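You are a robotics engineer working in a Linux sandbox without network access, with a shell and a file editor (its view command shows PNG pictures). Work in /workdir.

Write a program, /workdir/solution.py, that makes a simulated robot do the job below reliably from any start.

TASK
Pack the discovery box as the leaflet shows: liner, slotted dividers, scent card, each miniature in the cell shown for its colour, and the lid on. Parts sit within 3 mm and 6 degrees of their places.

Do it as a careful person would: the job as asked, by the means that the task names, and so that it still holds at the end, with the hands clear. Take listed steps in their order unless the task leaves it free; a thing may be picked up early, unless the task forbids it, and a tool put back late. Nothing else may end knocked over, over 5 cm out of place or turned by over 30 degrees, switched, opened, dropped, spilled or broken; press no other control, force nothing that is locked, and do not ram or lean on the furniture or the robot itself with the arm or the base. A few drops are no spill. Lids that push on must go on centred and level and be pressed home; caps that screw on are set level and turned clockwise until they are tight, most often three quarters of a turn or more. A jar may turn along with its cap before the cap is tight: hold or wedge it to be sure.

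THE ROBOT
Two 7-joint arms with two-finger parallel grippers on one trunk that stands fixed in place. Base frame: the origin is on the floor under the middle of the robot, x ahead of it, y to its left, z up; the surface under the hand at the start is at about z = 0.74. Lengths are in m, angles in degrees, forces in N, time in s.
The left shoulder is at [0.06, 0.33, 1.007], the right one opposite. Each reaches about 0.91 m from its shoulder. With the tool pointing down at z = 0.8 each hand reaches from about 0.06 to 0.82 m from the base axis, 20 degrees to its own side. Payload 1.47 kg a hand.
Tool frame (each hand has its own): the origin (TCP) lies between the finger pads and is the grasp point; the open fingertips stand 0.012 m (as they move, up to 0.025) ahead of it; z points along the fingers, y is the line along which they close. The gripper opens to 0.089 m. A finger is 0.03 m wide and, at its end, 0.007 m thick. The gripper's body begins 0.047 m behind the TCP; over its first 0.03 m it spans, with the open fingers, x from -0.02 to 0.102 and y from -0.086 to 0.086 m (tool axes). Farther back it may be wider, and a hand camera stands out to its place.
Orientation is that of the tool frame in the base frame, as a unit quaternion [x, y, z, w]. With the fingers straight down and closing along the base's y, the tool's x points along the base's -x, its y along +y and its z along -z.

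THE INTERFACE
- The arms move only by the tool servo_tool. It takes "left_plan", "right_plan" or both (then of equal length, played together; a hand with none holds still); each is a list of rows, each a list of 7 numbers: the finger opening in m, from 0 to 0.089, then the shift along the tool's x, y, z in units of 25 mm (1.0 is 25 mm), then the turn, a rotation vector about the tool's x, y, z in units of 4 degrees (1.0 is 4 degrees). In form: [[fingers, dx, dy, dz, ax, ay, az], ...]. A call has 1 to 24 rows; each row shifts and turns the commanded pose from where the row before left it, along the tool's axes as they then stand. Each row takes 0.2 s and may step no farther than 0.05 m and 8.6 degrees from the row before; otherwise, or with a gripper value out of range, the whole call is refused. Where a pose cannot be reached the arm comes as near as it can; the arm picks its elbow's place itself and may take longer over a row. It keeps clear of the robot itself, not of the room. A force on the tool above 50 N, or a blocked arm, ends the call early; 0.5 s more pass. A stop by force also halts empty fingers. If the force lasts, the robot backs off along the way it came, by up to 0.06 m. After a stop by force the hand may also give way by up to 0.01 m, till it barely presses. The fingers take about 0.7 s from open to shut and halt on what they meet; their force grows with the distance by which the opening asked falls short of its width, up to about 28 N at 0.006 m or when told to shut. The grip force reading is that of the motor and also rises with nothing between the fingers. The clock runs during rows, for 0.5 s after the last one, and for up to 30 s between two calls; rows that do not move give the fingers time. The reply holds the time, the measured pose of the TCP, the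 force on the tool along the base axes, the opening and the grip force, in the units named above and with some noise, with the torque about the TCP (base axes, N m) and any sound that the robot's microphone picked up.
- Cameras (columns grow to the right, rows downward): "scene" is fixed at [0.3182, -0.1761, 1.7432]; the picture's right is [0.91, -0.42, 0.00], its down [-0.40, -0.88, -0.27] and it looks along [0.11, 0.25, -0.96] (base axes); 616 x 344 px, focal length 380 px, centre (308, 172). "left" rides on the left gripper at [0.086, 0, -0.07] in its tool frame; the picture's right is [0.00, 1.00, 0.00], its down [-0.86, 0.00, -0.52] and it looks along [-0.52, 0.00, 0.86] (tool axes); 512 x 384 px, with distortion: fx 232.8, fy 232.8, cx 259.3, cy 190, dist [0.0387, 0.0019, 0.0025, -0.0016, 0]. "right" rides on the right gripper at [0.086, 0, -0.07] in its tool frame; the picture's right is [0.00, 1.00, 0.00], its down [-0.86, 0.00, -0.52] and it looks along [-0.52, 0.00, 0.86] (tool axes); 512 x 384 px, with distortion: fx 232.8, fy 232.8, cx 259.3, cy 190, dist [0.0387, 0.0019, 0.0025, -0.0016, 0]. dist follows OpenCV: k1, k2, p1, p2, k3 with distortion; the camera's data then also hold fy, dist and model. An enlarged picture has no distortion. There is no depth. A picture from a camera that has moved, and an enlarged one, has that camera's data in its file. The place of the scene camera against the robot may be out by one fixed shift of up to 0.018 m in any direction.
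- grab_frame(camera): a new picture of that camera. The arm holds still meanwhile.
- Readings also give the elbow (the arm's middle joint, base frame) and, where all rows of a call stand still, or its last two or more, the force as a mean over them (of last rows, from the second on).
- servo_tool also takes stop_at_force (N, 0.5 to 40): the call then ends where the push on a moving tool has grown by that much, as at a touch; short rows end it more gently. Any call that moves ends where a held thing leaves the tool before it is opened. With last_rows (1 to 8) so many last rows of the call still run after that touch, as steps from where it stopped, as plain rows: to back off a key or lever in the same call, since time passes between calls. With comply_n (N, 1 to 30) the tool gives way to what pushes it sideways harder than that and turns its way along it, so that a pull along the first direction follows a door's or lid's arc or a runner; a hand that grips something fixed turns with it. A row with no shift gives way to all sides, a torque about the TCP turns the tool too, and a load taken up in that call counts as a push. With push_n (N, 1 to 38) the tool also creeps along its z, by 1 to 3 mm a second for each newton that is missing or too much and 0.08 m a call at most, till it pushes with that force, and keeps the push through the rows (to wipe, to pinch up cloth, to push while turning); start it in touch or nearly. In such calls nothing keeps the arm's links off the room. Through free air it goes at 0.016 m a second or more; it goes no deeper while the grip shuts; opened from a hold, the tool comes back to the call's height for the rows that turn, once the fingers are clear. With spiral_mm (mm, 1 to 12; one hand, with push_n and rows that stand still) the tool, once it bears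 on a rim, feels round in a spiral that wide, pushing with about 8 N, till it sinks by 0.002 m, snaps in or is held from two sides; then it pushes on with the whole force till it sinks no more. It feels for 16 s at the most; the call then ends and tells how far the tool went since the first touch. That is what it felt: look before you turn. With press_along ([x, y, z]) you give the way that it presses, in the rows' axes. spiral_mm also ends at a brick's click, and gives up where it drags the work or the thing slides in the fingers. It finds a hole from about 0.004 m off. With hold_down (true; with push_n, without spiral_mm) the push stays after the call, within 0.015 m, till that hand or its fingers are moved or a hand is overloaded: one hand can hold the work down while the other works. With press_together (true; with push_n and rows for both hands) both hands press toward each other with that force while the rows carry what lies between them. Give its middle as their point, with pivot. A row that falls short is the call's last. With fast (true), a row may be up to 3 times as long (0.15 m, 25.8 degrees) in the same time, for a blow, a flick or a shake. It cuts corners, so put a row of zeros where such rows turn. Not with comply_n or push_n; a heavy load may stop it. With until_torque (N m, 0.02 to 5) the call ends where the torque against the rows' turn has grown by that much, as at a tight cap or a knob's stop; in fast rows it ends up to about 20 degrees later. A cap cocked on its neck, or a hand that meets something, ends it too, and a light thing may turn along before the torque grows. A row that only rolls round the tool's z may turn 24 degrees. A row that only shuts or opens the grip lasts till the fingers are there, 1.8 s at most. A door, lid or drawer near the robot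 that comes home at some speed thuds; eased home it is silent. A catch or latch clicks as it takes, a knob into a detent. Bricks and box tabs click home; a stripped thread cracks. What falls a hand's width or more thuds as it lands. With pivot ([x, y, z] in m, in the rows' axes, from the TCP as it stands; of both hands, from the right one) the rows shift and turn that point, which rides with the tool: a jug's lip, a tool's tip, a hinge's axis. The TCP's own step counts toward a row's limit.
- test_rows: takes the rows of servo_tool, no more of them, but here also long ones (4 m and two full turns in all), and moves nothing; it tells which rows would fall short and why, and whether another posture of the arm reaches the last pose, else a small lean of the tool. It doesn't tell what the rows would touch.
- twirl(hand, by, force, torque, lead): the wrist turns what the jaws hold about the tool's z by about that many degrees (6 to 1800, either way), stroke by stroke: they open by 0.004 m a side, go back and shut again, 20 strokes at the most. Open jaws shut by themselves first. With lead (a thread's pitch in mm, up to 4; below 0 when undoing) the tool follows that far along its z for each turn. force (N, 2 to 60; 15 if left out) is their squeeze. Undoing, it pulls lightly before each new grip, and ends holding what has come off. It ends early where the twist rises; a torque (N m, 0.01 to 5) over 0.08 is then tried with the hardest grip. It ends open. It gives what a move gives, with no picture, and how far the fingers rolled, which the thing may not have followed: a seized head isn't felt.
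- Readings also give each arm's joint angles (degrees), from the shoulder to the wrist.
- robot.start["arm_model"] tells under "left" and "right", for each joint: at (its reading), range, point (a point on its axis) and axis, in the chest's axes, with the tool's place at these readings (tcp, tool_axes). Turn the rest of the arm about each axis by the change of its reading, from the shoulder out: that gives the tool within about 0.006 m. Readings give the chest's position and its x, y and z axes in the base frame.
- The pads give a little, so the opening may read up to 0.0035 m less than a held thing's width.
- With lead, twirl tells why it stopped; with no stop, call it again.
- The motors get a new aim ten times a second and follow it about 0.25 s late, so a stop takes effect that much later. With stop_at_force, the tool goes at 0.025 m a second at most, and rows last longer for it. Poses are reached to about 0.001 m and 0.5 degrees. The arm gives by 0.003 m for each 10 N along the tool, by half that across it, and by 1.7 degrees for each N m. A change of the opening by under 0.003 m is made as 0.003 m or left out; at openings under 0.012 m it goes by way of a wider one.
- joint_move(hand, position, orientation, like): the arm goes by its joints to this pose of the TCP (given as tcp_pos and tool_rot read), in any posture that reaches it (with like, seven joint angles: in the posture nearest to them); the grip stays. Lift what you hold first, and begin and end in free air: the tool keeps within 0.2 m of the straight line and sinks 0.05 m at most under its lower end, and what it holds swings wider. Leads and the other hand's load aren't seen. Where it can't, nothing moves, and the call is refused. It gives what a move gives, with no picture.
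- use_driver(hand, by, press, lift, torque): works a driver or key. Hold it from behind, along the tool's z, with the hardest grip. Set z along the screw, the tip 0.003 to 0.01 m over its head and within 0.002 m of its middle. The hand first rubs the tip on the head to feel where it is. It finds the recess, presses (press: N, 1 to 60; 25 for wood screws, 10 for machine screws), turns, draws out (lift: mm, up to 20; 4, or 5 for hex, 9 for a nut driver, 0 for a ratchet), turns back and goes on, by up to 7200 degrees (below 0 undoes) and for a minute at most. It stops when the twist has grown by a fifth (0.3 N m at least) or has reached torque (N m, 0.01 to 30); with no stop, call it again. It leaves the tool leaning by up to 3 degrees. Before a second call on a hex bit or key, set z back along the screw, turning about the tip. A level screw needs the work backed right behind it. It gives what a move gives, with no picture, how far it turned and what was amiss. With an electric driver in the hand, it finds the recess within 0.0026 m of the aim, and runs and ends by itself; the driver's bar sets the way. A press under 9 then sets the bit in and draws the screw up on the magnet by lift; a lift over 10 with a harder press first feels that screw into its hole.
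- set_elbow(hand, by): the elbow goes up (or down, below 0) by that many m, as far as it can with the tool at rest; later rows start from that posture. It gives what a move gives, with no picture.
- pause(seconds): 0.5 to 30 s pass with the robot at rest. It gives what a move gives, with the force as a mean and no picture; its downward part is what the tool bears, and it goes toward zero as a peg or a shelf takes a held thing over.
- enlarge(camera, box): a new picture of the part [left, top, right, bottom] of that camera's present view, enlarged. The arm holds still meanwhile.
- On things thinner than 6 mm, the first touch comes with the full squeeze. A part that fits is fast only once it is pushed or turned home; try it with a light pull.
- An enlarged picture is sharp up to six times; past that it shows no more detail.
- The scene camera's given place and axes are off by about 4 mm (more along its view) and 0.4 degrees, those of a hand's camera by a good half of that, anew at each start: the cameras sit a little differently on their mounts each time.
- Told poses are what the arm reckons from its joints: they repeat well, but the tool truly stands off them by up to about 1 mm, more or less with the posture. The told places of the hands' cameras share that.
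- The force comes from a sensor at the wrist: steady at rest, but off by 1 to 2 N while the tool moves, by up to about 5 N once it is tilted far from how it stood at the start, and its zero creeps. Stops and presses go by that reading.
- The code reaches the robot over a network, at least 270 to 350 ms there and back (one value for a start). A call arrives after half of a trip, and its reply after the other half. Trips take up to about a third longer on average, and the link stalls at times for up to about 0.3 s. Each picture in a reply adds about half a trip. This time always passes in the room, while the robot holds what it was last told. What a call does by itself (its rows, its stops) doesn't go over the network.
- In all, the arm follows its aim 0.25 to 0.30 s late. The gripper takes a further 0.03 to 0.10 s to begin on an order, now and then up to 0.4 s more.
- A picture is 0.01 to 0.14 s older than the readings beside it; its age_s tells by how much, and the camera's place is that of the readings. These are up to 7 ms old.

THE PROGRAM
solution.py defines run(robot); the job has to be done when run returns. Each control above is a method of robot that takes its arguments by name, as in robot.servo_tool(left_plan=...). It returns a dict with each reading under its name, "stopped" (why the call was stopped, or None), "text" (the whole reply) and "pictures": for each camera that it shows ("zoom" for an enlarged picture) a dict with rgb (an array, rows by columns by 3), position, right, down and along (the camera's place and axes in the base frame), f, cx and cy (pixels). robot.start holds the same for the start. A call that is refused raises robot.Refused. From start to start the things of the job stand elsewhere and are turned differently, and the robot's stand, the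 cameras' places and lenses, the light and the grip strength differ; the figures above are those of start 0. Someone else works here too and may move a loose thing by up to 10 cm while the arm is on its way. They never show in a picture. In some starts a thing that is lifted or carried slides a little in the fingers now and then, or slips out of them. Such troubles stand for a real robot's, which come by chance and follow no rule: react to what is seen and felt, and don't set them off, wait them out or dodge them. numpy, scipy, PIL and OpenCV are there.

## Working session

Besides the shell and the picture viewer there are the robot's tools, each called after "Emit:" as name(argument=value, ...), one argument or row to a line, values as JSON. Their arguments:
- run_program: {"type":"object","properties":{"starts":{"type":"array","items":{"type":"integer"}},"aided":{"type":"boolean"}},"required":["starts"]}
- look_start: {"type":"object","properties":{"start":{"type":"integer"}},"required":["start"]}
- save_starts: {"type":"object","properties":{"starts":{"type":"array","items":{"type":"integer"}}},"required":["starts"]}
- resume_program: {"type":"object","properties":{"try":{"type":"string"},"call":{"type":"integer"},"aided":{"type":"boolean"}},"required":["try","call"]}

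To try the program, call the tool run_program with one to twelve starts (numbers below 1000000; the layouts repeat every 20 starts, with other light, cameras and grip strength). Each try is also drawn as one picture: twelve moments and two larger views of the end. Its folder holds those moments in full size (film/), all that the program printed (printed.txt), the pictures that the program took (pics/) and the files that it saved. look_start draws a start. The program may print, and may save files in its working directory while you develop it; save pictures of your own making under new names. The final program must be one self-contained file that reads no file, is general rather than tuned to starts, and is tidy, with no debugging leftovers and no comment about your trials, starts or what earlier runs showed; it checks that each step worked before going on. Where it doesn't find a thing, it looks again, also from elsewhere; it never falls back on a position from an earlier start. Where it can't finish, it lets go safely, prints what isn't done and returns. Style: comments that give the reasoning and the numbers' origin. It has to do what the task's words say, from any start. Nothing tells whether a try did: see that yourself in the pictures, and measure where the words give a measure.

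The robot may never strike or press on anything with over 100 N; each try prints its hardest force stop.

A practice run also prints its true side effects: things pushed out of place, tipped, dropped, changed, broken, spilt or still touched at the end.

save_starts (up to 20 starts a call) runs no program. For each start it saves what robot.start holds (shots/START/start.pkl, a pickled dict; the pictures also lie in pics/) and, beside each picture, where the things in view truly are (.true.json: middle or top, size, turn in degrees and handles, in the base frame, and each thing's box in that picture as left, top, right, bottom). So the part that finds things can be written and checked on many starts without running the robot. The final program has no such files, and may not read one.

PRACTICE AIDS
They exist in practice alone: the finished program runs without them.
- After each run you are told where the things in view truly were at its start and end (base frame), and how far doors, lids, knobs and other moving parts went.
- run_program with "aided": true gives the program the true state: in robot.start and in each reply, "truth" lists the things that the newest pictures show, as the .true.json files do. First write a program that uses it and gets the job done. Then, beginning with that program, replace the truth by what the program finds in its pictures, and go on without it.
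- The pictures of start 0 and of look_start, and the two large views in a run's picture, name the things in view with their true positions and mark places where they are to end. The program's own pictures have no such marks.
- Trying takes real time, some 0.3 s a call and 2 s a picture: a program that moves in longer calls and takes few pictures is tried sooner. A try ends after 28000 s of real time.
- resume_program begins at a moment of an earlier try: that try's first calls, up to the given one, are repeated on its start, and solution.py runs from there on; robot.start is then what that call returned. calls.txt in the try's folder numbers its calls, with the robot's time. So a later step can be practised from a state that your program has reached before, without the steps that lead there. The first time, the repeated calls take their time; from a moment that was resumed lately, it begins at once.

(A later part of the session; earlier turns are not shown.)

```bash
cd /workdir && cat src/d_arm.py src/dev_hooks.py drop2.py
```

```text
# ---------------------------------------------------------------- the arms

OPEN = 88.8
CARRY = TABLE + 165  # the TCP's height in transit: a held part clears all on the table by 25
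REST_JOINTS = [-15, -40, 0, 136, 0, 84, -15]  # elbow up, hand down, all rolls near their middle


@cache
def hand_points(gap):
    """Points on the gripper's body, its camera and its fingers, in the tool frame."""
    inner, tip = gap / 2, finger_tip(gap)
    blocks = [(block((-35, 35), (-65, 65), (-160, -45)), (2, 6, 7)),
              (block((60, 112), (-22, 22), (-100, -63)), (3, 3, 2))]
    for s in (-1, 1):
        blocks += [(block((-15, 15), (s * inner, s * (inner + 7.5)), (tip - 30, tip)), (3, 2, 3)),
                   (block((-8, 8), (s * inner, s * (inner + 14)), (tip - 30, tip - 6)), (2, 2, 2))]
    return np.array([point for solid, counts in blocks
                     for point in itertools.product(*map(np.linspace, *solid, counts))])


class Arm:
    def __init__(self, robot, side):
        self.robot, self.side, self.reading = robot, side, robot.start
        self.aim = self.pose  # the controller's commanded pose, from which rows count
        self.opening = OPEN
        self.load, self.load_width = None, 0.0
        self.mishaps = []  # tool poses that it did not get to
        self.lens = View(robot.start["pictures"][side])
        self.wood = self.lens.wood
        self.lens_distortion = robot.start["pictures"][side].get("dist", np.zeros(5))
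        self.mount = inverse(self.pose) @ self.lens.told
        self.mount_error = np.eye(4)
        model = robot.start["arm_model"][side]
        joints = 1000 * np.array(model["point"])
        self.shoulder = joints[0] + 1000 * np.array(robot.start["chest position"])
        self.stretch = np.linalg.norm(joints[3] - joints[0]) + np.linalg.norm(joints[4] - joints[3])
        roll_axis, to_tcp = np.array(model["axis"][6]), 1000 * np.array(model["tcp"]) - joints[4]
        self.hand_length = abs(to_tcp @ roll_axis)
        self.wrist_offset = np.linalg.norm(np.cross(to_tcp, roll_axis))
        self.mirror = 1 if side == "left" else -1
        self.rest = tool_down((330, 400 * self.mirror, TABLE + 320), 180)

    # --- readings

    @property
    def pose(self):
        T = pose(1000 * np.array(self.reading[self.side + "_tcp_pos"]))
        T[:3, :3] = Rotation.from_quat(self.reading[self.side + "_tool_rot"]).as_matrix()
        return T

    @property
    def gap(self):
        return 1000 * self.reading[self.side + "_finger_gap"]

    @property
    def joints(self):
        return self.reading[self.side + "_joint angles"]

    @property
    def force(self):
        return np.array(self.reading[self.side + "_contact_force"])

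    def solids(self):
        """Pads, ribs and links of the fingers and the gripper's body, each 1 oversize."""
        inner, tip = self.gap / 2 - 0.5, finger_tip(self.gap) + 1
        blocks = [block((-32, 32), (-70, 70), (-160, -40))]
        for s in (-1, 1):
            blocks += [block((-16, 16), (s * inner, s * (inner + 8.5)), (-20, tip)),
                       block((-9, 9), (s * inner, s * (inner + 15)), (-20, tip - 5)),
                       block((-15, 15), (s * inner, s * (inner + 55)), (-47, tip - 40))]
        return [(self.pose, b) for b in blocks]

    # --- what the arm can reach

    def bearing(self, T):
        return np.degrees(np.arctan2(T[1, 3] - self.shoulder[1], T[0, 3] - self.shoulder[0]))

    def slack(self, T):
        """How far the arm is from fully stretched with the tool at T, or from folding up against
        itself or the trunk; the latter bounds are those that test_rows gives."""
        wrist = T[:3, 3] - self.hand_length * T[:3, 2] - self.shoulder
        ahead = wrist @ T[:3, 2]
        aside = np.linalg.norm(wrist - ahead * T[:3, 2])
        return min(self.stretch - np.hypot(ahead, aside - self.wrist_offset),
                   np.hypot(*wrist[:2]) - 190 + 0.45 * min(wrist[2], 0), wrist[0] - 110, T[0, 3] - 210)

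    def roll(self, T):
        """The last joint's angle at T with the elbow up: zero with the camera facing outward."""
        return self.mirror * wrap(yaw_of(T) - self.bearing(T) - 180)

    # --- moving

    def play(self, poses, opening=None, **options):
        """Run through the poses. Returns why the robot stopped early, or None."""
        self.opening = self.opening if opening is None else min(opening, OPEN)
        for first in range(0, len(poses), 24):
            rows, before = [], self.aim
            for T in poses[first:first + 24]:
                step = inverse(before) @ T
                rows.append([float(v) for v in (self.opening / 1000, *step[:3, 3] / 25,
                                                *turn_of(step) / 4)])
                before = T
            self.reading = self.robot.servo_tool(**{self.side + "_plan": rows}, **options)
            self.aim = before
            if self.reading["stopped"]:
                self.aim = self.pose
            self.check_load()
            if self.reading["stopped"]:
                return self.reading["stopped"]
        return None

    def check_load(self):
        """A load that is lost between two calls shows only in the fingers having shut."""
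        if self.load and (self.gap < max(self.load_width - 8, 0.5)
                          or "left the tool" in (self.reading["stopped"] or "")):
            thing = self.load
            self.let_go(None)
            raise Dropped(f"the {thing.name} slipped out of the fingers")

    def let_go(self, carrier):
        self.load.ride_on(carrier)
        self.load = None

    @property
    def twist(self):
        """The shoulder's and forearm's rolls wind up on servo moves; their limit is 175."""
        return max(abs(self.joints[0]), abs(self.joints[2]), 1.5 * abs(self.joints[4]))

    def untwist(self):
        """Go to the rest posture by the joints. If there is no way from here, there may be one
        next time."""
        with contextlib.suppress(self.robot.Refused):
            self.reading = self.robot.joint_move(
                hand=self.side, position=list(self.rest[:3, 3] / 1000), like=REST_JOINTS,
                orientation=list(Rotation.from_matrix(self.rest[:3, :3]).as_quat()))
            self.aim = self.pose
            self.check_load()

    def follow_reading(self, share):
        """Correct the reckoned commanded pose by part of what the arm reports."""
        error = inverse(self.aim) @ self.pose
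        self.aim = self.aim @ pose(share * error[:3, 3], share * turn_of(error))

    def path(self, start, goal, roll, speed):
        """Rows from start to goal that ease in and out, turning the way the last joint allows."""
        swing = wrap(self.bearing(goal) - self.bearing(start))
        turn = min((wrap(yaw_of(goal) - yaw_of(start)) + k for k in (-360, 0, 360)),
                   key=lambda d: abs(roll + self.mirror * (d - swing)) + 0.05 * abs(d))
        turned = upright(yaw=turn) @ start
        lean = turn_of(inverse(turned) @ goal)
        shift = goal[:3, 3] - start[:3, 3]
        # Easing peaks at 1.5 times the mean step; a row may turn 8.6 degrees.
        count = int(max(np.linalg.norm(shift) / speed, (abs(turn) + np.linalg.norm(lean)) / 5.5)) + 2
        poses = []
        for t in np.arange(1, count + 1) / count:
            t = t * t * (3 - 2 * t)
            T = upright(yaw=t * turn) @ start @ pose(turn=t * lean)
            T[:3, 3] = start[:3, 3] + t * shift
            poses.append(T)
        return poses, roll + self.mirror * (turn - swing)

    def move(self, *goals, opening=None, speed=30.0):
        """Go through free air to each goal in turn."""
        poses, start, roll = [], self.aim, self.joints[6]
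        for goal in goals:
            if max(difference(start, goal)) > 0.05 or not poses:
                more, roll = self.path(start, goal, roll, speed)
                poses, start = poses + more, goal
        stopped = self.play(poses, opening)
        off, turned = difference(self.pose, goals[-1])
        if stopped or off > 4 or turned > 2:
            self.aim = self.pose
            raise Short(f"the {self.side} hand did not arrive ({stopped or f'{off:.0f} mm short'})")
        self.follow_reading(0.5)

    def feel_to(self, goal, force, step):
        """A straight move that ends at a touch. The stop comes 0.25 s late, so rows of `step` mm
        add about 4 N per mm. Returns how far short of the goal the hand ended."""
        start = self.aim
        count = max(1, int(np.ceil(difference(start, goal)[0] / step)))
        whole = inverse(start) @ goal
        poses = [start @ pose(t * whole[:3, 3], t * turn_of(whole))
                 for t in np.arange(1, count + 1) / count]
        stopped = self.play(poses, stop_at_force=force)
        short = (goal[:3, 3] - self.pose[:3, 3]) @ unit(goal[:3, 3] - start[:3, 3])
        return max(short, 0.01) if stopped else 0.0

    def grip(self, opening):
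        self.play([self.aim], opening)

    # --- the hand's camera

    def looking_at(self, point, distance, yaw, lean):
        """The tool pose that has `point` a little above the middle of the picture, clear of the
        fingers: the camera looks 31 degrees off their direction, the point lies 27 off."""
        T = tool_down((0, 0, 0), yaw, lean)
        ray = np.array([-np.sin(np.radians(27)), 0, np.cos(np.radians(27))])
        T[:3, 3] = point - apply(T, self.mount[:3, 3] + distance * ray)
        return T

    def picture(self, points=None):
        """A new picture, enlarged as far as it goes while it still holds the points."""
        height, width = self.lens.rgb.shape[:2]
        if points is not None:
            seen = apply(inverse(self.pose @ self.mount @ self.mount_error), points)
            flat = seen[:, :2] / np.maximum(seen[:, 2:], 1)
            radial = 1 + self.lens_distortion[0] * np.minimum(np.sum(flat ** 2, 1, keepdims=True), 2)
            pixels = np.clip(flat * radial * self.lens.focal + self.lens.centre, 0, (width, height))
            low, high = pixels.min(0), pixels.max(0)
            half = np.array([width, height]) / 2 * max(*(high - low) / (width, height), 1 / 6)
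            middle = np.clip((low + high) / 2, half, (width, height) - half)
            if half[0] < 0.43 * width:
                box = [int(round(v)) for v in (*(middle - half), *(middle + half))]
                reply = self.robot.enlarge(camera=self.side, box=box)
                return View(reply["pictures"]["zoom"], self.mount_error, self.solids(), self.wood)
        picture = self.robot.grab_frame(camera=self.side)["pictures"][self.side]
        wood = wood_in(picture["rgb"])
        self.wood = self.wood if wood is None else wood
        return View(picture, self.mount_error, self.solids(), self.wood)




# ======================= development hooks (not part of the final program)
import pickle, os, time as _time
_N=[0]; _LOG=[]
def _log(*a):
    with open('log.txt','a') as f: _print(*a,file=f)
_print=print
def print(*a,**k):
    _print(*a,**k); _log('>>',*a)
def overlay(view,shape,T,im=None):
    if im is None: im=view.rgb[:,:,::-1].copy()
    e=Edges(view,shape,T,1.5)
    if e.count:
        sc=max(0.5,2*e.pixel)
        off,found=e.nearest(sc)
        for u,o,f in zip(view.project(e.points),off,found):
            cv2.circle(im,tuple((u*16).astype(int).tolist()),12,(0,255,0) if f and abs(o)<0.6*sc else (255,0,255),-1,cv2.LINE_AA,4)
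    return im
def fmt(T): return f'[{T[0,3]:.1f} {T[1,3]:.1f} {T[2,3]:.1f} yaw {yaw_of(T):.1f} tilt {min(tilt_of(T),180-tilt_of(T)):.1f}]' if T is not None else 'None'
def fmt6(D): return np.round(np.r_[D[:3,3],turn_of(D)],2).tolist()
_CALL=[0]; _DEPTH=[0]; _TRUTH=[None]
def _flush(): pass
def _save(kind,r,views,shape,guess,spread,pivot,note=''):
    _N[0]+=1; nm=type(shape).__name__; pv=guess if pivot is None else pivot
    if r.pose is None: return
    _log(f'   {kind}{_N[0]:03d} {nm} m={r.matched:.2f} n={r.count:.0f} {fmt(r.pose)} d={fmt6(inverse(pv)@r.pose@inverse(guess)@pv)} {note}')
    os.makedirs('fits',exist_ok=True)
    if kind=='fallen': nm='Fallen'
    cv2.imwrite(f'fits/{_N[0]:03d}_{nm}.jpg',np.hstack([overlay(v,shape,r.pose) for v in views[-3:]]),[1,88])
    attrs={k:v for k,v in vars(shape).items() if k in('length','colour')}; attrs['n']=len(getattr(shape,'plates',[]))
    pickle.dump(dict(views=[dict(rgb=cv2.imencode('.jpg',v.rgb,[1,97,cv2.IMWRITE_JPEG_SAMPLING_FACTOR,cv2.IMWRITE_JPEG_SAMPLING_FACTOR_444])[1],focal=v.focal,centre=v.centre,told=v.told,pose=v.pose,solids=v.solids,wood=v.wood) for v in views],shape=type(shape).__name__,attrs=attrs,guess=guess,spread=spread,pivot=pivot,result=r.pose,matched=r.matched,truth=_TRUTH[0]),open(f'fits/{_N[0]:03d}_{nm}.pkl','wb'))
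def _outer(f,after):
    def g(*a,**k):
        _DEPTH[0]+=1
        try: r=f(*a,**k)
        finally: _DEPTH[0]-=1
        if not _DEPTH[0]: after(r,*a,**k)
        return r
    return g
def _tr(shape):
    return [f"TRUE {t['centre']} yaw {t['yaw']} tilt {t['tilt']}" for t in (_TRUTH[0] or []) if t['name']==getattr(shape,'colour','')+' miniature']
fit=_outer(fit,lambda r,views,shape,guess,spread,pivot=None,thorough=True:_save('fit',r,views,shape,guess,spread,pivot))
fit_turned=_outer(fit_turned,lambda r,views,shape,guesses,spread,pivot=None:_save('fit',r,views,shape,min(guesses,key=lambda g:difference(g,r.pose)[1]),spread,pivot))
fit_fallen=_outer(fit_fallen,lambda r,views,shape,point:_save('fallen',r,views,shape,pose(point),None,None,f'mid {apply(r.pose,(0,0,28)).round(0)} axis {r.pose[:3,2].round(2)} {_tr(shape)}'))
fit_mount=_outer(fit_mount,lambda r,views,shape,guess:_save('fit',r,views,shape,guess,None,None,f'mount {len(views)} {fmt6(inverse(views[0].told)@views[0].pose)[:3]}'))
_feel=Arm.feel_to
def feel_to(self,goal,force,step):
    f0=self.force; z0=self.aim[2,3]; r=_feel(self,goal,force,step)
    _log(f'   feel {self.side[0]} {z0:.0f}>{goal[2,3]:.0f} short={r:.1f} err={np.round(self.pose[:3,3]-goal[:3,3],1).tolist()} dF={np.round(self.force-f0,1).tolist()} gap={self.gap:.1f} c{_CALL[0]}')
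    return r
Arm.feel_to=feel_to
_spot=TableMap.spot
def spot(self,shape,allowed,turns):
    _flush(); T,s=_spot(self,shape,allowed,turns); _log(f'   spot {type(shape).__name__} {getattr(shape,"colour","")} {s:.2f} {fmt(T)}'); return T,s
TableMap.spot=spot
def _trace(name):
    f=getattr(Packer,name)
    def g(self,*a,**k):
        _flush()
        _log(name,*[x.name if isinstance(x,Thing) else x.side if isinstance(x,Arm) else '' for x in a],f'c{_CALL[0]}',*[f'j={[round(j) for j in x.joints]} {fmt(x.pose)}' for x in a if isinstance(x,Arm)])
        try: return f(self,*a,**k)
        finally: _flush()
    setattr(Packer,name,g)
for _n in _TRACE if '_TRACE' in globals() else ('overview','locate','locate_miniature','examine','calibrate','read_leaflet','pick','set_down','put_aside','pack','press','line_up','check_cells','check_lid'):
    if hasattr(Packer,_n): _trace(_n)
_plan=Packer.plan
def plan(self,thing,seat):
    t=_time.process_time(); a,g,p=_plan(self,thing,seat)
    _log(f'   plan {a.side} span {thing.shape.span(g)} tool {fmt(thing.pose@g)} effort {self.effort(a,thing,thing.pose,g):.1f} place {fmt(p)} {_time.process_time()-t:.0f}s'); return a,g,p
Packer.plan=plan
_blobs=Packer.blobs
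def blobs(self,*a):
    r=_blobs(self,*a); _log('   blobs',np.round(r[:4]).tolist()); return r
Packer.blobs=blobs
class _Spy:
    def __init__(s,r): s._r=r; s.start=r.start; s.Refused=r.Refused
    def __getattr__(s,n):
        f=getattr(s._r,n)
        def g(**k):
            r=f(**k); _CALL[0]+=1
            if r.get('truth'): _TRUTH[0]=r['truth']
            if r.get('stopped') and 'as much as was asked' not in r['stopped']: _log(f'   STOP c{_CALL[0]}',r['stopped'][:200],r['left_tcp_pos'],r['right_tcp_pos'],r['left_finger_gap'],r['right_finger_gap'])
            if n=='joint_move': _log('   joint_move',r[k['hand']+'_joint angles'],r[k['hand']+'_tcp_pos'],f'c{_CALL[0]}')
            for l in r.get('text','').split('\n'):
                if 'sound' in l or 'heard' in l or 'microphone' in l: _log(f'   SOUND c{_CALL[0]}',l[:120])
            return r
        return g
_run=run
def run(robot):
    t0=_time.time()
    try: _run(_Spy(robot))
    except Exception:
        import traceback; print(traceback.format_exc()[-900:])
    finally: _flush(); _log(f'real {_time.time()-t0:.0f}s cpu {_time.process_time():.0f}s')


_cap=cap_shows
def cap_shows(views,colour,T):
    r=_cap(views,colour,T)
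    if r>0.25: _log(f'   cap {colour} {r:.2f}')
    return r


# ======================= practice: drop plates and take pictures of them
def _drop(self,arm,seat,rng,frac=None):
    th=arm.load
    cost,turned=self.best_seat(arm,th.shape,inverse(th.local),seat)
    foot=self.base.pose@turned; goal=raised(foot,TABLE+72-foot[2,3])@inverse(th.local)
    for o in self.arms:
        if o is not arm: self.park(o)
    poses=[]; start=arm.aim; roll=arm.joints[6]
    for g in [raised(T,max(CARRY-T[2,3],0)) for T in (arm.aim,goal)]+[goal]:
        more,roll=arm.path(start,g,roll,30); poses+=more; start=g
    k=int(rng.integers(1,len(poses))); k0=k; n=len(poses)
    w=arm.gap; arm.load=None
    try:
        if k>20: arm.play(poses[:k-20]); poses=poses[k-20:]; k=20
        rows=[]; before=arm.aim
        for i,T in enumerate(poses[:k+3]):
            st=inverse(before)@T; rows.append([float(v) for v in (0 if i<k else (w+14)/1000,*st[:3,3]/25,*turn_of(st)/4)]); before=T
        arm.reading=arm.robot.servo_tool(**{arm.side+'_plan':rows}); arm.aim=arm.pose; arm.grip(w+14); arm.move(raised(arm.aim,20)); arm.grip(0)
    finally: arm.load=th
    _log(f'DROP {th.name} at {fmt(arm.pose)} k={k0}/{n}')
    arm.check_load()
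_D={}
def _dump(vs): return [dict(rgb=cv2.imencode('.jpg',v.rgb,[1,97,cv2.IMWRITE_JPEG_SAMPLING_FACTOR,cv2.IMWRITE_JPEG_SAMPLING_FACTOR_444])[1],focal=v.focal,centre=v.centre,told=v.told,pose=v.pose,solids=v.solids,wood=v.wood) for v in vs]
_pack=Packer.pack
def pack(self,thing,seat):
    if isinstance(thing.shape,Miniature): raise Lost('practice over')
    if thing not in self.plates: return _pack(self,thing,seat)
    rng=_D.setdefault('rng',np.random.default_rng(int(abs(self.box.pose[0,3])*1000)))
    if rng.random()<0.3 or _D.get('blocked') and 0: return _pack(self,thing,seat)
    arm=self.fetch(thing,seat)
    try: _drop(self,arm,seat,rng)
    except Dropped: pass
    last=thing.pose; thing.local=None
    point=np.r_[last[:2,3],TABLE+20]
    wide=self.look_round(point,320,300,3)
    nm='scent card' if thing.shape is CARD else thing.name.split(' ',1)[1]
    known=[t.middle for t in self.plates if t.known]+_D.setdefault('lying',[])
    c=[t for t in _TRUTH[0] if t['name']==nm and all(np.linalg.norm(1000*np.array(t['centre'])-k)>6 for k in known)]
    _log('TRUE',c)
    if not c: return
    mid=1000*np.array(c[0]['centre']); _D['lying'].append(mid)
    close=self.look_round(mid+rng.normal(0,8,3),210,85,3)
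    pickle.dump(dict(name=thing.name,last=last,truth=c[0],wide=_dump(wide),close=_dump(close),table=(self.table.pose,self.table.shape.extent),bare=self.bare,things={t.name:(t.pose,getattr(t.carrier,'name',None)) for t in self.things if t.known}),open(f'plate{self.plates.index(thing)}.pkl','wb'))
    if self.liner.inset(mid)>-15: raise Lost('practice over')
Packer.pack=pack
```

```bash
cd /workdir && sed -n 1,370p src/e_job.py
```

```text
# ---------------------------------------------------------------- the bench: what is where

def cheapest(options):
    """Of tuples that begin with a cost, the one with the lowest."""
    return min(options, key=lambda option: option[0], default=(np.inf,))


def insist(step, *arguments):
    """Try a step up to three times."""
    for _ in range(2):
        try:
            return step(*arguments)
        except Lost:
            raise
        except Trouble as trouble:
            print(f"Trouble: {trouble}.")
    return step(*arguments)


class Bench:
    """The things on the table, and moving the arms among them."""

    def __init__(self, robot):
        self.arms = self.left, self.right = Arm(robot, "left"), Arm(robot, "right")
        self.leaflet, self.lid = Thing("leaflet", Leaflet()), Thing("lid", Lid())
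        self.box, self.liner = Thing("box", Box()), Thing("liner", Liner())
        self.plates = []
        self.rack = Thing("rack", Rack(self.plates))
        self.plates += [Thing(name, shape, upright(0, y, z), self.rack) for name, shape, y, z in (
            ("first black divider", BLACK_DIVIDER, -60, 12),
            ("second black divider", BLACK_DIVIDER, -30, 12),
            ("first yellow divider", YELLOW_DIVIDER, 0, 12),
            ("second yellow divider", YELLOW_DIVIDER, 30, 12), ("scent card", CARD, 60, 4))]
        self.miniatures = {c: Thing(c + " miniature", Miniature(c)) for c in SCENTS}
        # In this order they are spotted: what is found first rules out its place for the rest.
        self.things = [self.leaflet, self.lid, self.box, self.rack, self.liner,
                       *self.miniatures.values(), *self.plates]
        self.base = self.box  # what the next part is set into or onto
        self.table = self.bare = None

    def around(self, thing):
        """The other things whose places are known and that no hand holds."""
        return [other for other in self.things
                if other is not thing and other.known and other.carrier not in self.arms]

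    def strain(self, arm, T):
        """How awkward a tool pose is: about 0.1 if easy, infinite if it cannot be done."""
        lean = 180 - tilt_of(T)
        slack = min(arm.slack(T), arm.slack(raised(T, max(CARRY - T[2, 3], 0))))
        if slack < 6 or lean > 80 or abs(arm.roll(T)) > 150 or (room := self.leaflet_room(T)) < 4:
            return np.inf
        # What stands beyond our table is unknown, so a low hand should not hang over its edge.
        hand = apply(T, hand_points(OPEN))
        overhang = -self.table.inset(hand[hand[:, 2] < TABLE + 140]).min(initial=0)
        across = max(-arm.mirror * T[1, 3], 0)
        mishaps = sum(is_near(T, old, 25, 20) for old in arm.mishaps)
        return ((arm.roll(T) / 130) ** 4 + 8 / slack + overhang / 30 + across / 300
                + max(18 - room, 0) / 2 + 6 * mishaps)

    def effort(self, arm, thing, T, grip):
        """The strain of gripping a thing at T, and more the nearer the hand comes to all else."""
        tool = T @ grip
        hand = apply(tool, hand_points(thing.shape.span(grip) + 8))
        if 180 - tilt_of(tool) > 62 or hand[:, 2].min() < TABLE + 2:
            return np.inf
        cost = self.strain(arm, tool)
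        if cost < np.inf and thing not in self.plates:
            room = min(other.distance(hand) for other in self.around(thing))
            cost += np.interp(room, (-10, 0, 3, 10), (40, 6, 1, 0))
        return cost

    def leaflet_room(self, T):
        """How far the hand stays from the leaflet's board and what props it up."""
        x, y, z = apply(inverse(self.leaflet.pose @ Leaflet.board) @ T, hand_points(OPEN)).T
        return np.maximum.reduce([abs(x) - 210, -y, z - 300]).min()

    def go(self, arm, goal, opening=None):
        """Take an arm somewhere over the table, with the other one out of its way. An arm that
        has wound itself up to a joint's limit gets there from its rest posture."""
        for other in self.arms:
            if other is not arm or (arm.twist > 150 and not arm.load):
                self.park(other)
        try:
            self.travel(arm, goal, opening)
        except Short:
            self.park(arm, force=True)
            arm.mishaps.append(goal)
            self.travel(arm, goal, opening)
            arm.mishaps.pop()

    def travel(self, arm, goal, opening=None):
        """Rise to carrying height, cross over and come down; if the leaflet is in the way, cross
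        by way of a point nearer to the robot."""
        up, over = (raised(T, max(CARRY - T[2, 3], 0)) for T in (arm.aim, goal))
        route = [up, over, goal]
        if self.table and min(map(self.leaflet_room, arm.path(up, over, arm.joints[6], 30)[0])) < 15:
            nearer = up.copy()
            nearer[:3, 3] = (self.leaflet.pose[0, 3] - 200, (up[1, 3] + over[1, 3]) / 2, CARRY + 40)
            route.insert(1, nearer)
        arm.move(*route, opening=opening)

    def park(self, arm, force=False):
        if difference(arm.aim, arm.rest)[0] > 10:
            try:
                self.travel(arm, arm.rest)
            except Short:
                if arm.pose[2, 3] < CARRY + 60:  # too low for a move by the joints
                    raise
                force = True
            force = force or arm.twist > 90
        if force:
            arm.untwist()


class Lookout(Bench):
    """Finding things with the hands' cameras."""

    def picture(self, arm, points=None):
        view = arm.picture(points)
        view.solids += arm.load.solids() if arm.load else []
        return view

    def overview(self, shift=0.0):
        """Views that cover the whole table, taken with the free hands."""
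        views = []
        for arm in self.arms:
            if not arm.load:
                m = arm.mirror
                for x, y, lean in ((380, 270, 20), (630, 250, 30), (460 + 40 * m, 0, 30 + 5 * m)):
                    self.go(arm, tool_down((x - shift, y * m, TABLE + 330), 180, lean), OPEN)
                    views.append(arm.picture())
        return views

    def survey(self, shift=0.0):
        """Spot all that stands on the table before the work begins."""
        chart = TableMap(self.overview(shift), *WORKPLACE)
        # The table is the rectangle round all wide stretches of wood.
        wood, mat = (ndimage.binary_opening(chart.layer(colour, 0) > 0.7, np.ones((21, 21)))
                     for colour in ("wood", "mat"))
        middle, size, yaw = cv2.minAreaRect(chart.points[wood][:, :2].astype(np.float32))
        self.table = Thing("table", Shape(), upright(*middle, TABLE, yaw))
        self.table.shape.extent = block(*(np.array([-0.5, 0.5]) * s for s in (*size, 0)))
        loose = [thing for thing in self.things if thing.carrier is None]
        for i, thing in enumerate(loose):
            self.spot(thing, chart, loose[:i], thing.shape.turns)
        # What is not wood, mat or the place of a part is someone else's thing: keep 45 from it.
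        ours = (chart.layer("wood", 0) + chart.layer("mat", 0) * ndimage.binary_dilation(mat, iterations=25)) > 0.6
        for thing in self.around(self.leaflet):
            ours |= thing.inset(chart.points) > -30
        ours = ndimage.binary_closing(ours, iterations=2)
        self.bare = chart.points[ndimage.distance_transform_edt(ours) * chart.cell > 45][::23]
        return [thing.name for thing in loose if not thing.known]

    def spot(self, thing, chart, others, turns):
        """Update a thing's pose from its colour pattern, away from the others' places."""
        allowed = self.table.inset(chart.points) > (60 if thing is self.leaflet else 5)
        for other in others:
            if other is not thing and other.known and other.carrier is None:
                allowed &= other.inset(chart.points) < -8
        T, score = chart.spot(thing.shape, allowed, turns)
        if score < 0.3:
            return False
        thing.pose = raised(T, 1 + (Box.floor if self.box.carrier is thing else 0))
        return True

    def spot_near(self, thing, view, radius, turns):
        middle, reach = thing.pose[:2, 3], radius + np.abs(thing.shape.extent[:, 0]).max() + 40
        before = thing.pose
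        if self.spot(thing, TableMap([view], middle - reach, middle + reach), self.things[:5], turns) \
                and np.linalg.norm(thing.pose[:2, 3] - middle) < radius:
            return True
        thing.pose = before
        return False

    def viewpoints(self, point, arm, distance, leans=(0, 55)):
        """Tool poses for looking at a point, as (strain, pose). Upright or leaning by 55, the
        camera looks down at 27 degrees off the vertical."""
        found = []
        for yaw, lean in itertools.product(range(0, 360, 30), leans):
            T = arm.looking_at(point, distance + 0.8 * lean, yaw, lean)
            found.append((self.strain(arm, T) + lean / 100, T))
        return [option for option in found if option[0] < np.inf]

    def look_round(self, point, distance, radius, count):
        """Views of a point from several sides, by the free hand that gets round it best."""
        def ease(arm):
            return sum(1 / (1 + cost) for cost, _ in self.viewpoints(point, arm, distance))
        arm = max((arm for arm in self.arms if not arm.load), key=ease)
        views, options = [], self.viewpoints(point, arm, distance)

        def likeness_of_ray(T):
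            return max((unit(apply(T, arm.mount[:3, 3]) - point) @ unit(view.eye - point)
                        for view in views), default=0)
        while options and len(views) < count:
            _, index = cheapest((cost + 12 * likeness_of_ray(T) + difference(T, arm.aim)[1] / 300, i)
                                for i, (cost, T) in enumerate(options))
            with contextlib.suppress(Short):  # another side will do
                self.go(arm, options.pop(index)[1], OPEN)
                views.append(arm.picture(point + corners_of(np.zeros((2, 3)), radius)))
        return views

    def measure(self, thing, arm):
        """Fit a thing from where the hand is. Returns the view, or None if it isn't there."""
        shape, before = thing.shape, thing.pose
        view = self.picture(arm, thing.corners(25))
        turns = shape.turns if shape.symmetry == 4 else yaw_of(before) + np.arange(-8, 9, 2)
        self.spot_near(thing, view, 25, turns)  # glare may hide its colour; then start from before
        best = fit_turned([view], shape, [thing.pose @ upright(yaw=turn) for turn in shape.guesses],
                          shape.spread)
        thing.pose = best.pose if best.merit > 0.6 else before
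        return view if best.merit > 0.6 else None

    def look_at(self, thing, arms, distance, tried=()):
        """Take the first arm that can to an easy, untried viewpoint. Returns the arm, or None."""
        cost, *choice = cheapest(
            (cost + rank + sum(difference(T, old)[1] < 45 for old in tried), arm, T)
            for rank, arm in enumerate(arms) if not arm.load
            for cost, T in self.viewpoints(thing.middle, arm, distance))
        if cost == np.inf:
            return None
        self.go(*choice, OPEN)
        return choice[0]

    def locate(self, thing, arms):
        """Measure a large thing from close by. If it is not where it was, look round there from
        higher up, and then over the whole table. Returns the close view."""
        tried = []
        for attempt in range(5):
            arm = self.look_at(thing, arms, 250, tried)
            if arm:
                tried.append(arm.aim)
                view = self.measure(thing, arm)
                if view:
                    return view
                print(f"The {thing.name} is not where it was; looking for it.")
                self.look_at(thing, [arm], 380)
                if attempt != 2 and self.spot_near(thing, self.picture(arm), 150, thing.shape.turns):
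                    continue
            chart = TableMap(self.overview(20 * attempt), *WORKPLACE)
            self.spot(thing, chart, self.things[:5], thing.shape.turns)
        raise Lost(f"the {thing.name} was not found")

    def locate_in_rack(self, plate, arms):
        """A plate has 3 of play along its slot and leans a little, so it gets a fit of its own."""
        view = self.locate(self.rack, arms)
        view.solids += [(self.rack.pose, Rack.extent)]
        view.solids += [solid for other in self.plates if other is not plate
                        and other.carrier is self.rack for solid in other.solids()]
        result = fit([view], plate.shape, plate.pose, (1.5, 0.5, 0.2, 1.5, 0.2, 0.7),
                     plate.pose @ upright(z=12))
        if result.matched < 0.6:
            raise Lost(f"the {plate.name} is not in its slot")
        plate.pose = result.pose

    def locate_miniature(self, thing, arms):
        """One view is enough for a miniature that still stands where it stood. Any other is
        sought by its colour, first nearby and then all over the table, in any attitude."""
        if thing.settled:
            arm = self.look_at(thing, arms, 200)
            if arm and self.measure(thing, arm):
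                return
            print(f"The {thing.name} is not as it was; looking for it.")
        middle, examined = thing.middle, []
        for attempt in range(3):
            if attempt == 0:
                views, region = self.look_round(middle, 320, 300, 3), (middle[:2] - 190, middle[:2] + 190)
            else:
                views, region = self.overview(40 * attempt - 40), WORKPLACE
            for point in self.blobs(thing, views, region)[:3]:
                if sum(np.linalg.norm(point - old) < 20 for old in examined) < 2:
                    examined.append(point)
                    if self.examine(thing, point):
                        return
        raise Lost(f"the {thing.name} was not found")

    def blobs(self, thing, views, region):
        """Where a miniature may be by its colour, the likeliest places first. Other parts and
        the leaflet's drawings have such colours too."""
        axes = [np.arange(low, high, 3.0)
                for low, high in zip((*region[0], TABLE), (*region[1], TABLE + 95))]
        points = np.stack(np.meshgrid(*axes, indexing="ij"), -1)
        score = colour_blobs(views, thing.shape.colour, points) if views else 0 * points[..., 0]
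        peaks = (score == ndimage.maximum_filter(score, 15)) & (score > 0.03)
        merit = score[peaks] * np.exp(-np.linalg.norm(points[peaks] - thing.middle, axis=1) / 300)
        return [point for point in points[peaks][np.argsort(-merit)]
                if self.table.inset(point) > 0 and self.leaflet.inset(point) < 10
                and all(other.distance(point, other.shape.solids) > 8 for other in self.around(thing))]

    def examine(self, thing, point):
        """Look at a place from three sides and fit the miniature there, if it is there. In a
        cell too little of it shows for a fit, but the cell tells its pose."""
        views, colour = self.look_round(point, 210, 55, 3), thing.shape.colour
        if len(views) < 3:
            return False
        cells = [self.liner.pose @ upright(*cell) for cell in CELLS if self.base is self.liner]
        found = [T for T in cells if cap_shows(views, colour, T) > 0.7]
        if not found:
            result = fit_fallen(views, thing.shape, point)
            if result.merit < 0.56 or cap_shows(views, colour, result.pose) < 0.5:
                return False
            found = [result.pose]
        thing.pose = found[0]
        thing.settled = tilt_of(thing.pose) < 5 and self.box.inset(thing.middle) < 0
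        return True

    def calibrate(self, arm):
        """A hand's camera sits up to 6 mm off its told place. Views of one thing from several
        sides, upright and leaning, only agree once that is allowed for."""
        def ease(thing):  # the box's rounded, glossy rim is the hardest to measure
            return (sum(cost < 1 for cost, _ in self.viewpoints(thing.middle, arm, 250))
                    - 8 * (thing is self.box))
        for thing in sorted((self.liner, self.lid, self.box), key=ease, reverse=True):
            views, used = [self.locate(thing, [arm])], [arm.aim]
            for lean in (0, 0, 55, 55):
                cost, *view = cheapest((60 * cost - min(difference(T, old)[1] for old in used), T)
                                       for cost, T in self.viewpoints(thing.middle, arm, 250, [lean]))
                if cost < 30:
                    self.go(arm, *view)
                    used += view
                    views.append(self.picture(arm, thing.corners(12)))
            result = fit_mount(views, thing.shape, thing.pose)
            if result.matched > 0.87:
                thing.pose, arm.mount_error = result.pose, inverse(views[0].told) @ views[0].pose
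                return
        raise Trouble(f"the {arm.side} camera could not be calibrated")

    def read_leaflet(self):
        """The colours of the nine cells, row by row from the card, out of the drawing "from above"."""
        shape = self.leaflet.shape
        for yaw, lean in ((0, 75), (15, 68), (-15, 68), (0, 55)):
            middle = apply(self.leaflet.pose, shape.drawn(0, 0))
            heading = yaw_of(self.leaflet.pose) - 90 + yaw
            arm = min(self.arms, key=lambda a: self.strain(a, a.looking_at(middle, 300, heading, lean)))
            self.go(arm, arm.looking_at(middle, 300, heading, lean))
            view = arm.picture(middle + corners_of(np.zeros((2, 3)), 45))
            frame = fit([view], shape, self.leaflet.pose, (4, 4, 1, 0.3, 0.3, 1),
                        upright(*middle, yaw_of(self.leaflet.pose)))
            # Each dot is a cap 14 wide; the paper beside the drawing is the reference for white.
            spots = [[shape.drawn(x + dx, y - Liner.offset + dy) for dx in (-2, 2) for dy in (-2, 2)]
                     for x, y in CELLS]
            paper = [[shape.drawn(x, y) for x in (-75, 75) for y in (-30, 30)]]
            rgb = np.median(view.sample(view.smooth, apply(frame.pose, spots + paper)), 1)
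            hsv = cv2.cvtColor((1.2 * rgb[None, :9] / rgb[9]).astype(np.float32), cv2.COLOR_RGB2HSV)
            match = np.array([likeness(hsv[0], colour) for colour in SCENTS]).T
            cells, colours = optimize.linear_sum_assignment(-match)
            if frame.matched > 0.7 and np.sort(match[cells, colours])[1] > 0.5:
                self.leaflet.pose = frame.pose
                return [SCENTS[k] for k in colours]
        raise Trouble("the leaflet could not be read")

    def view_of_load(self, arm):
        """A picture of as much of the load as the fingers leave to be seen."""
        corners = apply(arm.load.local, corners_of(arm.load.shape.extent, 6))
        return arm.picture(apply(arm.pose, [*corners[corners[:, 0] > -30], (0, 0, 10)]))

    def measure_held(self, arm, view, doubtful):
        """Fit the load, which may have slid or turned between the pads. Where it does not stand
        out from what lies behind it, a second picture with another background settles it."""
        thing, view.solids = arm.load, arm.solids()
        spread = np.array([1.2, 0.6, 1.2, 0.3, 1.2, 2.5 if thing.shape.symmetry == 4 else 0.4])
        pads = pose((0, 0, finger_tip(arm.gap) - 6))
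        best = fit([view], thing.shape, thing.pose, spread, arm.pose @ pads)
        if best.matched < 0.88 or doubtful:
            mount = inverse(arm.pose) @ view.pose
            arm.move(min((upright(x, y, 10) @ arm.aim for x in (-85, 85) for y in (-85, 85)),
                         key=lambda T: self.strain(arm, T)))
            view.pose, view.solids = arm.pose @ mount, arm.solids()
            views = [view, self.view_of_load(arm)]
            best, wider = (fit(views, thing.shape, thing.pose, spread * scale, arm.pose @ pads)
                           for scale in (1, (3, 1, 3, 1, 4, 2)))
```

```bash
cd /workdir && sed -n 371,720p src/e_job.py
```

```text
            best = wider if wider.matched > best.matched + 0.07 else best
        if best.matched < 0.55:
            raise Trouble(f"the {thing.name} does not sit in the fingers as it should")
        thing.pose = best.pose

    def measure_base(self, arm):
        """Fit the box or liner from where the hand is. Returns the view, or None if it has gone."""
        view = self.picture(arm, self.base.corners(6))
        view.solids += [solid for thing in self.things if thing.carrier is self.base
                        for solid in thing.solids()]
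        result = fit([view], self.base.shape, self.base.pose, (1.5, 1.5, 0.7, 0.5, 0.5, 0.8))
        if result.matched > 0.6:
            self.base.pose = result.pose
            return view
        return None


class Planner(Lookout):
    """Choosing the arm, the grip and the way round in which a part goes into its seat."""

    def best_seat(self, arm, shape, grip, seat):
        """The easiest of a seat's equal turns for a grip, as (strain, turned seat)."""
        options = []
        for k in range(shape.symmetry):
            turned = seat @ upright(yaw=360 * k / shape.symmetry)
            cost = self.strain(arm, self.base.pose @ turned @ grip)
            if isinstance(shape, Miniature):
                # Next to the card there is room only for fingers that close along it.
                across = abs((turned @ grip)[1, 1])
                cost += np.inf if seat[1, 3] > 30 and across > 0.3 else across * (1 - across) * 4
            options.append((cost, turned))
        return cheapest(options)

    def direct_plans(self, thing, T, seat):
        """All ways to take a thing from T to a seat in one go, as (cost, arm, grip). A lean adds
        reach, but beyond 20 degrees the fingers would not clear the cells."""
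        for arm, lean in itertools.product(self.arms, thing.shape.leans[:3]):
            for grip in thing.shape.grips(lean):
                cost = self.effort(arm, thing, T, grip)
                if cost < np.inf:
                    yield cost + self.best_seat(arm, thing.shape, grip, seat)[0] + (lean / 10) ** 2, arm, grip

    def free_spots(self, thing, count):
        """Places of bare wood with room for a thing and the fingers; those first that both arms
        reach well."""
        room = np.linalg.norm(np.ptp(thing.shape.extent, axis=0)) / 2 + 22
        spots = self.bare[self.table.inset(self.bare) > room]
        for other in self.around(thing):
            spots = spots[other.inset(spots) < -room]
        chosen = []
        for spot in spots[np.argsort(np.linalg.norm(spots - (450, 0, TABLE), axis=1))]:
            if len(chosen) < count and all(np.linalg.norm(spot - other) > 60 for other in chosen):
                chosen.append(spot)
        return chosen

    def relay_plans(self, thing, grips, attitudes, onward):
        """Ways to set a thing down on a free spot for a new grip, as (cost, arm, grip, place).
        onward(place) is what the rest will cost from there."""
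        picks = sorted(((self.effort(arm, thing, thing.pose, grip) + extra, arm, grip)
                        for arm in self.arms for extra, grip in grips), key=lambda pick: pick[0])
        for spot, heading in itertools.product(self.free_spots(thing, 10), range(0, 360, 45)):
            for equals in attitudes:
                places = [upright(*spot, heading) @ attitude for attitude in equals]
                cost, *plan = cheapest((cost + self.effort(arm, thing, place, grip), arm, grip, place)
                                       for cost, arm, grip in picks[:24] if cost < np.inf
                                       for place in places)
                if cost < np.inf:
                    yield cost + onward(places[0]), *plan

    def plan(self, thing, seat):
        """Which arm takes a thing by which grip, and the place on the table where it has to be
        set down for a new grip (None if it can go straight to its seat)."""
        shape = thing.shape
        if isinstance(shape, Miniature) and tilt_of(thing.pose) > 12:
            # It is stood up at once if a grip allows that, else first laid down a better way round.
            def onward(place):
                return 0 if tilt_of(place) < 1 else 4 + min(
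                    self.effort(arm, thing, place, grip) for arm in self.arms
                    for grip in shape.fallen_grips() if grip[2, 2] < -0.5)
            plans = list(self.relay_plans(
                thing, [(0, grip) for grip in shape.fallen_grips()],
                [[np.eye(4)], [shape.lying @ upright(yaw=90 * k) for k in range(4)]], onward))
        else:
            plans = [(*plan, None) for plan in self.direct_plans(thing, thing.pose, seat)]
            if cheapest(plans)[0] > 2.5 and not isinstance(shape, Plate):
                @cache
                def from_spot(x, y):
                    return 2 + cheapest(self.direct_plans(thing, upright(x, y, TABLE), seat))[0]
                plans += self.relay_plans(
                    thing, [(lean / 50, grip) for lean in shape.leans for grip in shape.grips(lean)],
                    [[np.eye(4)]], lambda place: from_spot(*place[:2, 3]))
        cost, *plan = cheapest(plans)
        if cost == np.inf:
            raise Lost(f"the {thing.name} is out of reach")
        return plan

    def likely_arms(self, thing, seat):
        """The arms, the one that will probably take the thing first."""
        plans = list(self.direct_plans(thing, thing.pose, seat))
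        return sorted(self.arms, key=lambda arm: min(
            [cost for cost, by, _ in plans if by is arm]
            + [9 + np.linalg.norm(thing.pose[:3, 3] - arm.shoulder)]))


# ---------------------------------------------------------------- the job

# The seats leave 0.5 to 1 of play, about what the arm errs by: where it is blocked, try beside.
NUDGES = ((0, 0), (0, 0), (0.8, 0), (-0.8, 0), (0, 0.8), (0, -0.8), (1.3, 1.3), (-1.3, -1.3),
          (1.3, -1.3), (-1.3, 1.3))


class Packer(Planner):
    def pick(self, arm, thing, grip):
        """Come down with the fingers 4.5 clear on each side, shut them and lift."""
        T, width = thing.pose @ grip, thing.shape.span(grip)
        up = unit(Z - T[2, 1] * T[:3, 1])  # as near to the vertical as the pads allow
        top = max(thing.corners()[:, 2].max(), TABLE + 62)  # nothing else stands higher than that
        hover = max(top + 8 - apply(T, hand_points(OPEN if width > 50 else width))[:, 2].min(), 20)
        self.go(arm, pose(hover * up) @ T, opening=width + 9)
        thing.settled = False
        if arm.feel_to(T, 4, 2.5) > 2:
            arm.mishaps.append(T)
            arm.move(pose(hover * up) @ T)
            raise Trouble(f"the fingers met something above the {thing.name}")
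        arm.grip(0)
        if not -3.5 < arm.gap - width < 1.5 or arm.gap < 0.5:
            arm.grip(max(arm.gap, width) + 8)
            arm.move(pose(hover * up) @ T)
            raise Trouble(f"the fingers missed the {thing.name}")
        # The pads centre and square it; only the hand's error along them stays.
        error = inverse(arm.pose) @ T
        thing.local = pose(error[:3, 3] * (1, 0, 1), turn_of(error) * Y) @ inverse(grip)
        thing.carrier, arm.load, arm.load_width = arm, thing, arm.gap
        if arm.feel_to(raised(arm.aim, 20), 10, 4):
            raise Trouble(f"the {thing.name} did not come free")

    def release(self, arm, carrier):
        arm.let_go(carrier)
        arm.grip(arm.gap + 6.5)
        arm.move(raised(arm.aim, 30))

    def set_down(self, arm, place):
        thing = arm.load

        def at(height):
            return raised(place, height) @ inverse(thing.local)
        self.go(arm, at(70))
        if arm.feel_to(at(8), 4, 4):
            arm.move(at(70))
            self.bare = self.bare[np.linalg.norm(self.bare - place[:3, 3], axis=1) > 70]
            raise Trouble(f"the spot for the {thing.name} is not free")
        arm.feel_to(at(-8), 3, 0.8)
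        self.release(arm, None)
        thing.pose, thing.settled = place, tilt_of(place) < 1

    def put_aside(self, arm):
        """Set the load down, the way it hangs, on whatever free spot the hand reaches."""
        thing, grip = arm.load, inverse(arm.load.local)
        attitudes = [np.eye(4)]
        if isinstance(thing.shape, Miniature):
            attitudes += [thing.shape.lying @ upright(yaw=90 * k) for k in range(4)]
        cost, *place = cheapest(
            (self.effort(arm, thing, place, grip) + tilt_of(place) / 30, place)
            for spot in self.free_spots(thing, 12) for heading in range(0, 360, 30)
            for place in upright(*spot, heading) @ attitudes)
        if cost == np.inf:
            raise Lost(f"there is no room to set the {thing.name} down")
        self.set_down(arm, *place)

    def line_up(self, arm, seat, doubtful):
        """Hover over the seat and measure both it and the load. Returns the seat as it is used."""
        thing, shape = arm.load, arm.load.shape
        for _ in range(3):
            cost, turned = self.best_seat(arm, shape, inverse(thing.local), seat)
            if cost == np.inf:
                raise Trouble(f"the seat of the {thing.name} is out of this hand's reach")

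            def hover():  # 10 over the card's top
                foot = self.base.pose @ turned
                return raised(foot, TABLE + 72 - foot[2, 3]) @ inverse(thing.local)
            self.go(arm, hover() @ pose(shape.peek))
            view = self.measure_base(arm)
            if view:
                self.measure_held(arm, view if shape.wide else self.view_of_load(arm), doubtful)
                arm.move(hover())
                return turned
            self.locate(self.base, self.arms)
        raise Trouble(f"the {self.base.name} does not show under the {thing.name}")

    def insert(self, arm, seat):
        """Lower the load into its seat by feel, and let go if it has got there."""
        thing, shape = arm.load, arm.load.shape
        for attempt, nudge in enumerate(NUDGES):
            turned = self.line_up(arm, seat, doubtful=attempt > 0)
            home = self.base.pose @ upright(*nudge) @ turned @ inverse(thing.local)
            arm.move(raised(home, shape.mouth + 4))
            arm.move(raised(home, shape.mouth + 3))
            if not (arm.feel_to(raised(home, shape.mouth - 6), 4, 0.8)
                    or arm.feel_to(raised(home, max(shape.stop_short, 4)), 5, 2) > 1.5):
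                for force in (shape.push, shape.push + 3):
                    if arm.pose[2, 3] - home[2, 3] > shape.stop_short + 2:
                        arm.feel_to(raised(home, shape.stop_short or -6), force, 0.7)
                # The mat lies 4 under the box's floor: without a floor the box has been moved.
                if (-3 < arm.pose[2, 3] - home[2, 3] - shape.stop_short < 2.5
                        and (shape.wide or self.measure_base(arm))):
                    self.release(arm, self.base)
                    thing.local = turned
                    return
            arm.feel_to(raised(arm.aim, home[2, 3] + shape.mouth + 4 - arm.aim[2, 3]), 10, 4)
        raise Trouble(f"the {thing.name} does not go in")

    def press(self, arm, plate):
        """Push a plate home with shut fingers, harder if it stays more than 2 proud."""
        T = plate.pose @ tool_down((0, 0, plate.shape.height + finger_tip(0)), 0)
        T = min((T @ upright(yaw=yaw) for yaw in (0, 180)), key=lambda t: difference(t, arm.aim)[1])
        for force in (5, 10, 15):
            arm.move(raised(T, 16), opening=0)
            arm.feel_to(raised(T, -6), force, 1)
            height = arm.pose[2, 3] - T[2, 3]
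            arm.move(raised(T, 30))
            if height < 2:
                return
        raise Lost(f"the {plate.name} stands {height:.0f} mm proud")

    def is_seated(self, shape, T, seat):
        """Whether T is within 2.5 mm and 5 degrees of a seat, one way round or another."""
        return any(is_near(T, self.base.pose @ seat @ upright(yaw=turn), 2.5, 5)
                   for turn in range(0, 360, 360 // shape.symmetry))

    def fetch(self, thing, seat):
        """Find a thing and take it, with a grip that will do for its seat. Returns the arm, or
        None if the thing is found in its seat."""
        for _ in range(5):
            arms = self.likely_arms(thing, seat)
            if thing in self.plates:
                self.locate_in_rack(thing, arms)
            elif isinstance(thing.shape, Miniature):
                self.locate_miniature(thing, arms)
            else:
                self.locate(thing, arms)
            if self.is_seated(thing.shape, thing.pose, seat):
                thing.ride_on(self.base)
                return None
            arm, grip, place = self.plan(thing, seat)
            self.pick(arm, thing, grip)
            if place is None:
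                return arm
            self.set_down(arm, place)
        raise Trouble(f"the {thing.name} gives no grip that suits its seat")

    def pack(self, thing, seat):
        """Fetch a thing and set it into its seat, starting afresh after each trouble."""
        slot = thing.local
        for _ in range(8):
            try:
                if thing.carrier in self.arms and thing not in self.plates:
                    self.put_aside(thing.carrier)
                arm = thing.carrier if thing.carrier in self.arms else self.fetch(thing, seat)
                if arm:
                    self.insert(arm, seat)
                    if thing.shape.stop_short:
                        self.press(arm, thing)
                return
            except Dropped as trouble:
                print(f"Trouble: {trouble}.")
                thing.pose = upright(*thing.pose[:2, 3], TABLE, yaw_of(thing.pose))
                if thing in self.plates:
                    thing.carrier, thing.local = self.rack, slot
            except Lost:
                raise
            except Trouble as trouble:
                print(f"Trouble: {trouble}.")
        raise Lost(f"the {thing.name} could not be packed")

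    def prepare(self):
        """Find everything, read the leaflet and calibrate. Returns the cells' colours."""
        for arm in self.arms[::-1]:
            self.park(arm)
        if self.survey() and self.survey(40) and (missing := self.survey(-40)):
            raise Lost(f"not found: {', '.join(missing)}")
        colours = insist(self.read_leaflet)
        for arm in self.arms[::-1]:
            insist(self.calibrate, arm)
        return colours

    def check_cells(self, colours):
        """Look into the box and pack again any miniature whose cap does not show in its cell."""
        views = self.look_round(self.liner.middle + 30 * Z, 230, 70, 3)
        for colour, cell in zip(colours, CELLS):
            thing = self.miniatures[colour]
            if cap_shows(views, colour, thing.pose) < 0.5:
                print(f"The {thing.name} does not show in its cell; looking again.")
                thing.ride_on(None)
                self.pack(thing, upright(*cell))

    def check_lid(self, seat):
        views = self.look_round(self.lid.middle, 250, 85, 2)
        result = fit(views, self.lid.shape, self.lid.pose, self.lid.shape.spread)
        if result.merit < 0.6 or not self.is_seated(self.lid.shape, result.pose, seat):
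            raise Trouble("the lid does not show in its place")

    def work(self):
        colours = self.prepare()
        insist(self.locate, self.box, self.arms)
        # The box takes the liner either way round; the card's side goes where it is easy to reach.
        seats = [upright(yaw=yaw) @ upright(0, -Liner.offset, Box.floor) for yaw in (0, 180)]
        self.pack(self.liner, min(seats, key=lambda seat: min(
            self.strain(self.left, self.box.pose @ seat @ upright(0, 56) @ grip)
            for grip in CARD.grips(0))))
        # From now on the liner is what is measured, and the box goes with it.
        self.liner.ride_on(None)
        self.box.ride_on(self.liner)
        self.base = self.liner
        half = Liner.pitch / 2
        seats = (upright(0, half), upright(0, -half), upright(half, yaw=90), upright(-half, yaw=90),
                 upright(0, np.mean(Liner.pocket)))
        for plate, seat in zip(self.plates, seats):
            self.pack(plate, seat)
        for colour, cell in zip(colours, CELLS):
            self.pack(self.miniatures[colour], upright(*cell))
        self.check_cells(colours)
        seat = upright(0, Liner.offset, Box.height - Box.floor)
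        self.pack(self.lid, seat)
        insist(self.check_lid, seat)

    def unpacked(self):
        liner = [] if self.base is self.liner else [self.liner]
        return liner + [thing for thing in (*self.plates, *self.miniatures.values(), self.lid)
                        if thing.carrier is not self.liner]

    def withdraw(self):
        """Leave with empty hands, well clear of everything."""
        for arm in sorted(self.arms, key=lambda arm: not arm.load):
            with contextlib.suppress(Trouble):
                if arm.load:
                    insist(self.put_aside, arm)
                self.park(arm)


def run(robot):
    packer = Packer(robot)
    try:
        packer.work()
        print("The box is packed and closed.")
    except (Trouble, robot.Refused) as trouble:
        names = ", ".join(thing.name for thing in packer.unpacked())
        print(f"Not done: {trouble}." + (f" Not packed: {names}." if names else ""))
    packer.withdraw()
```

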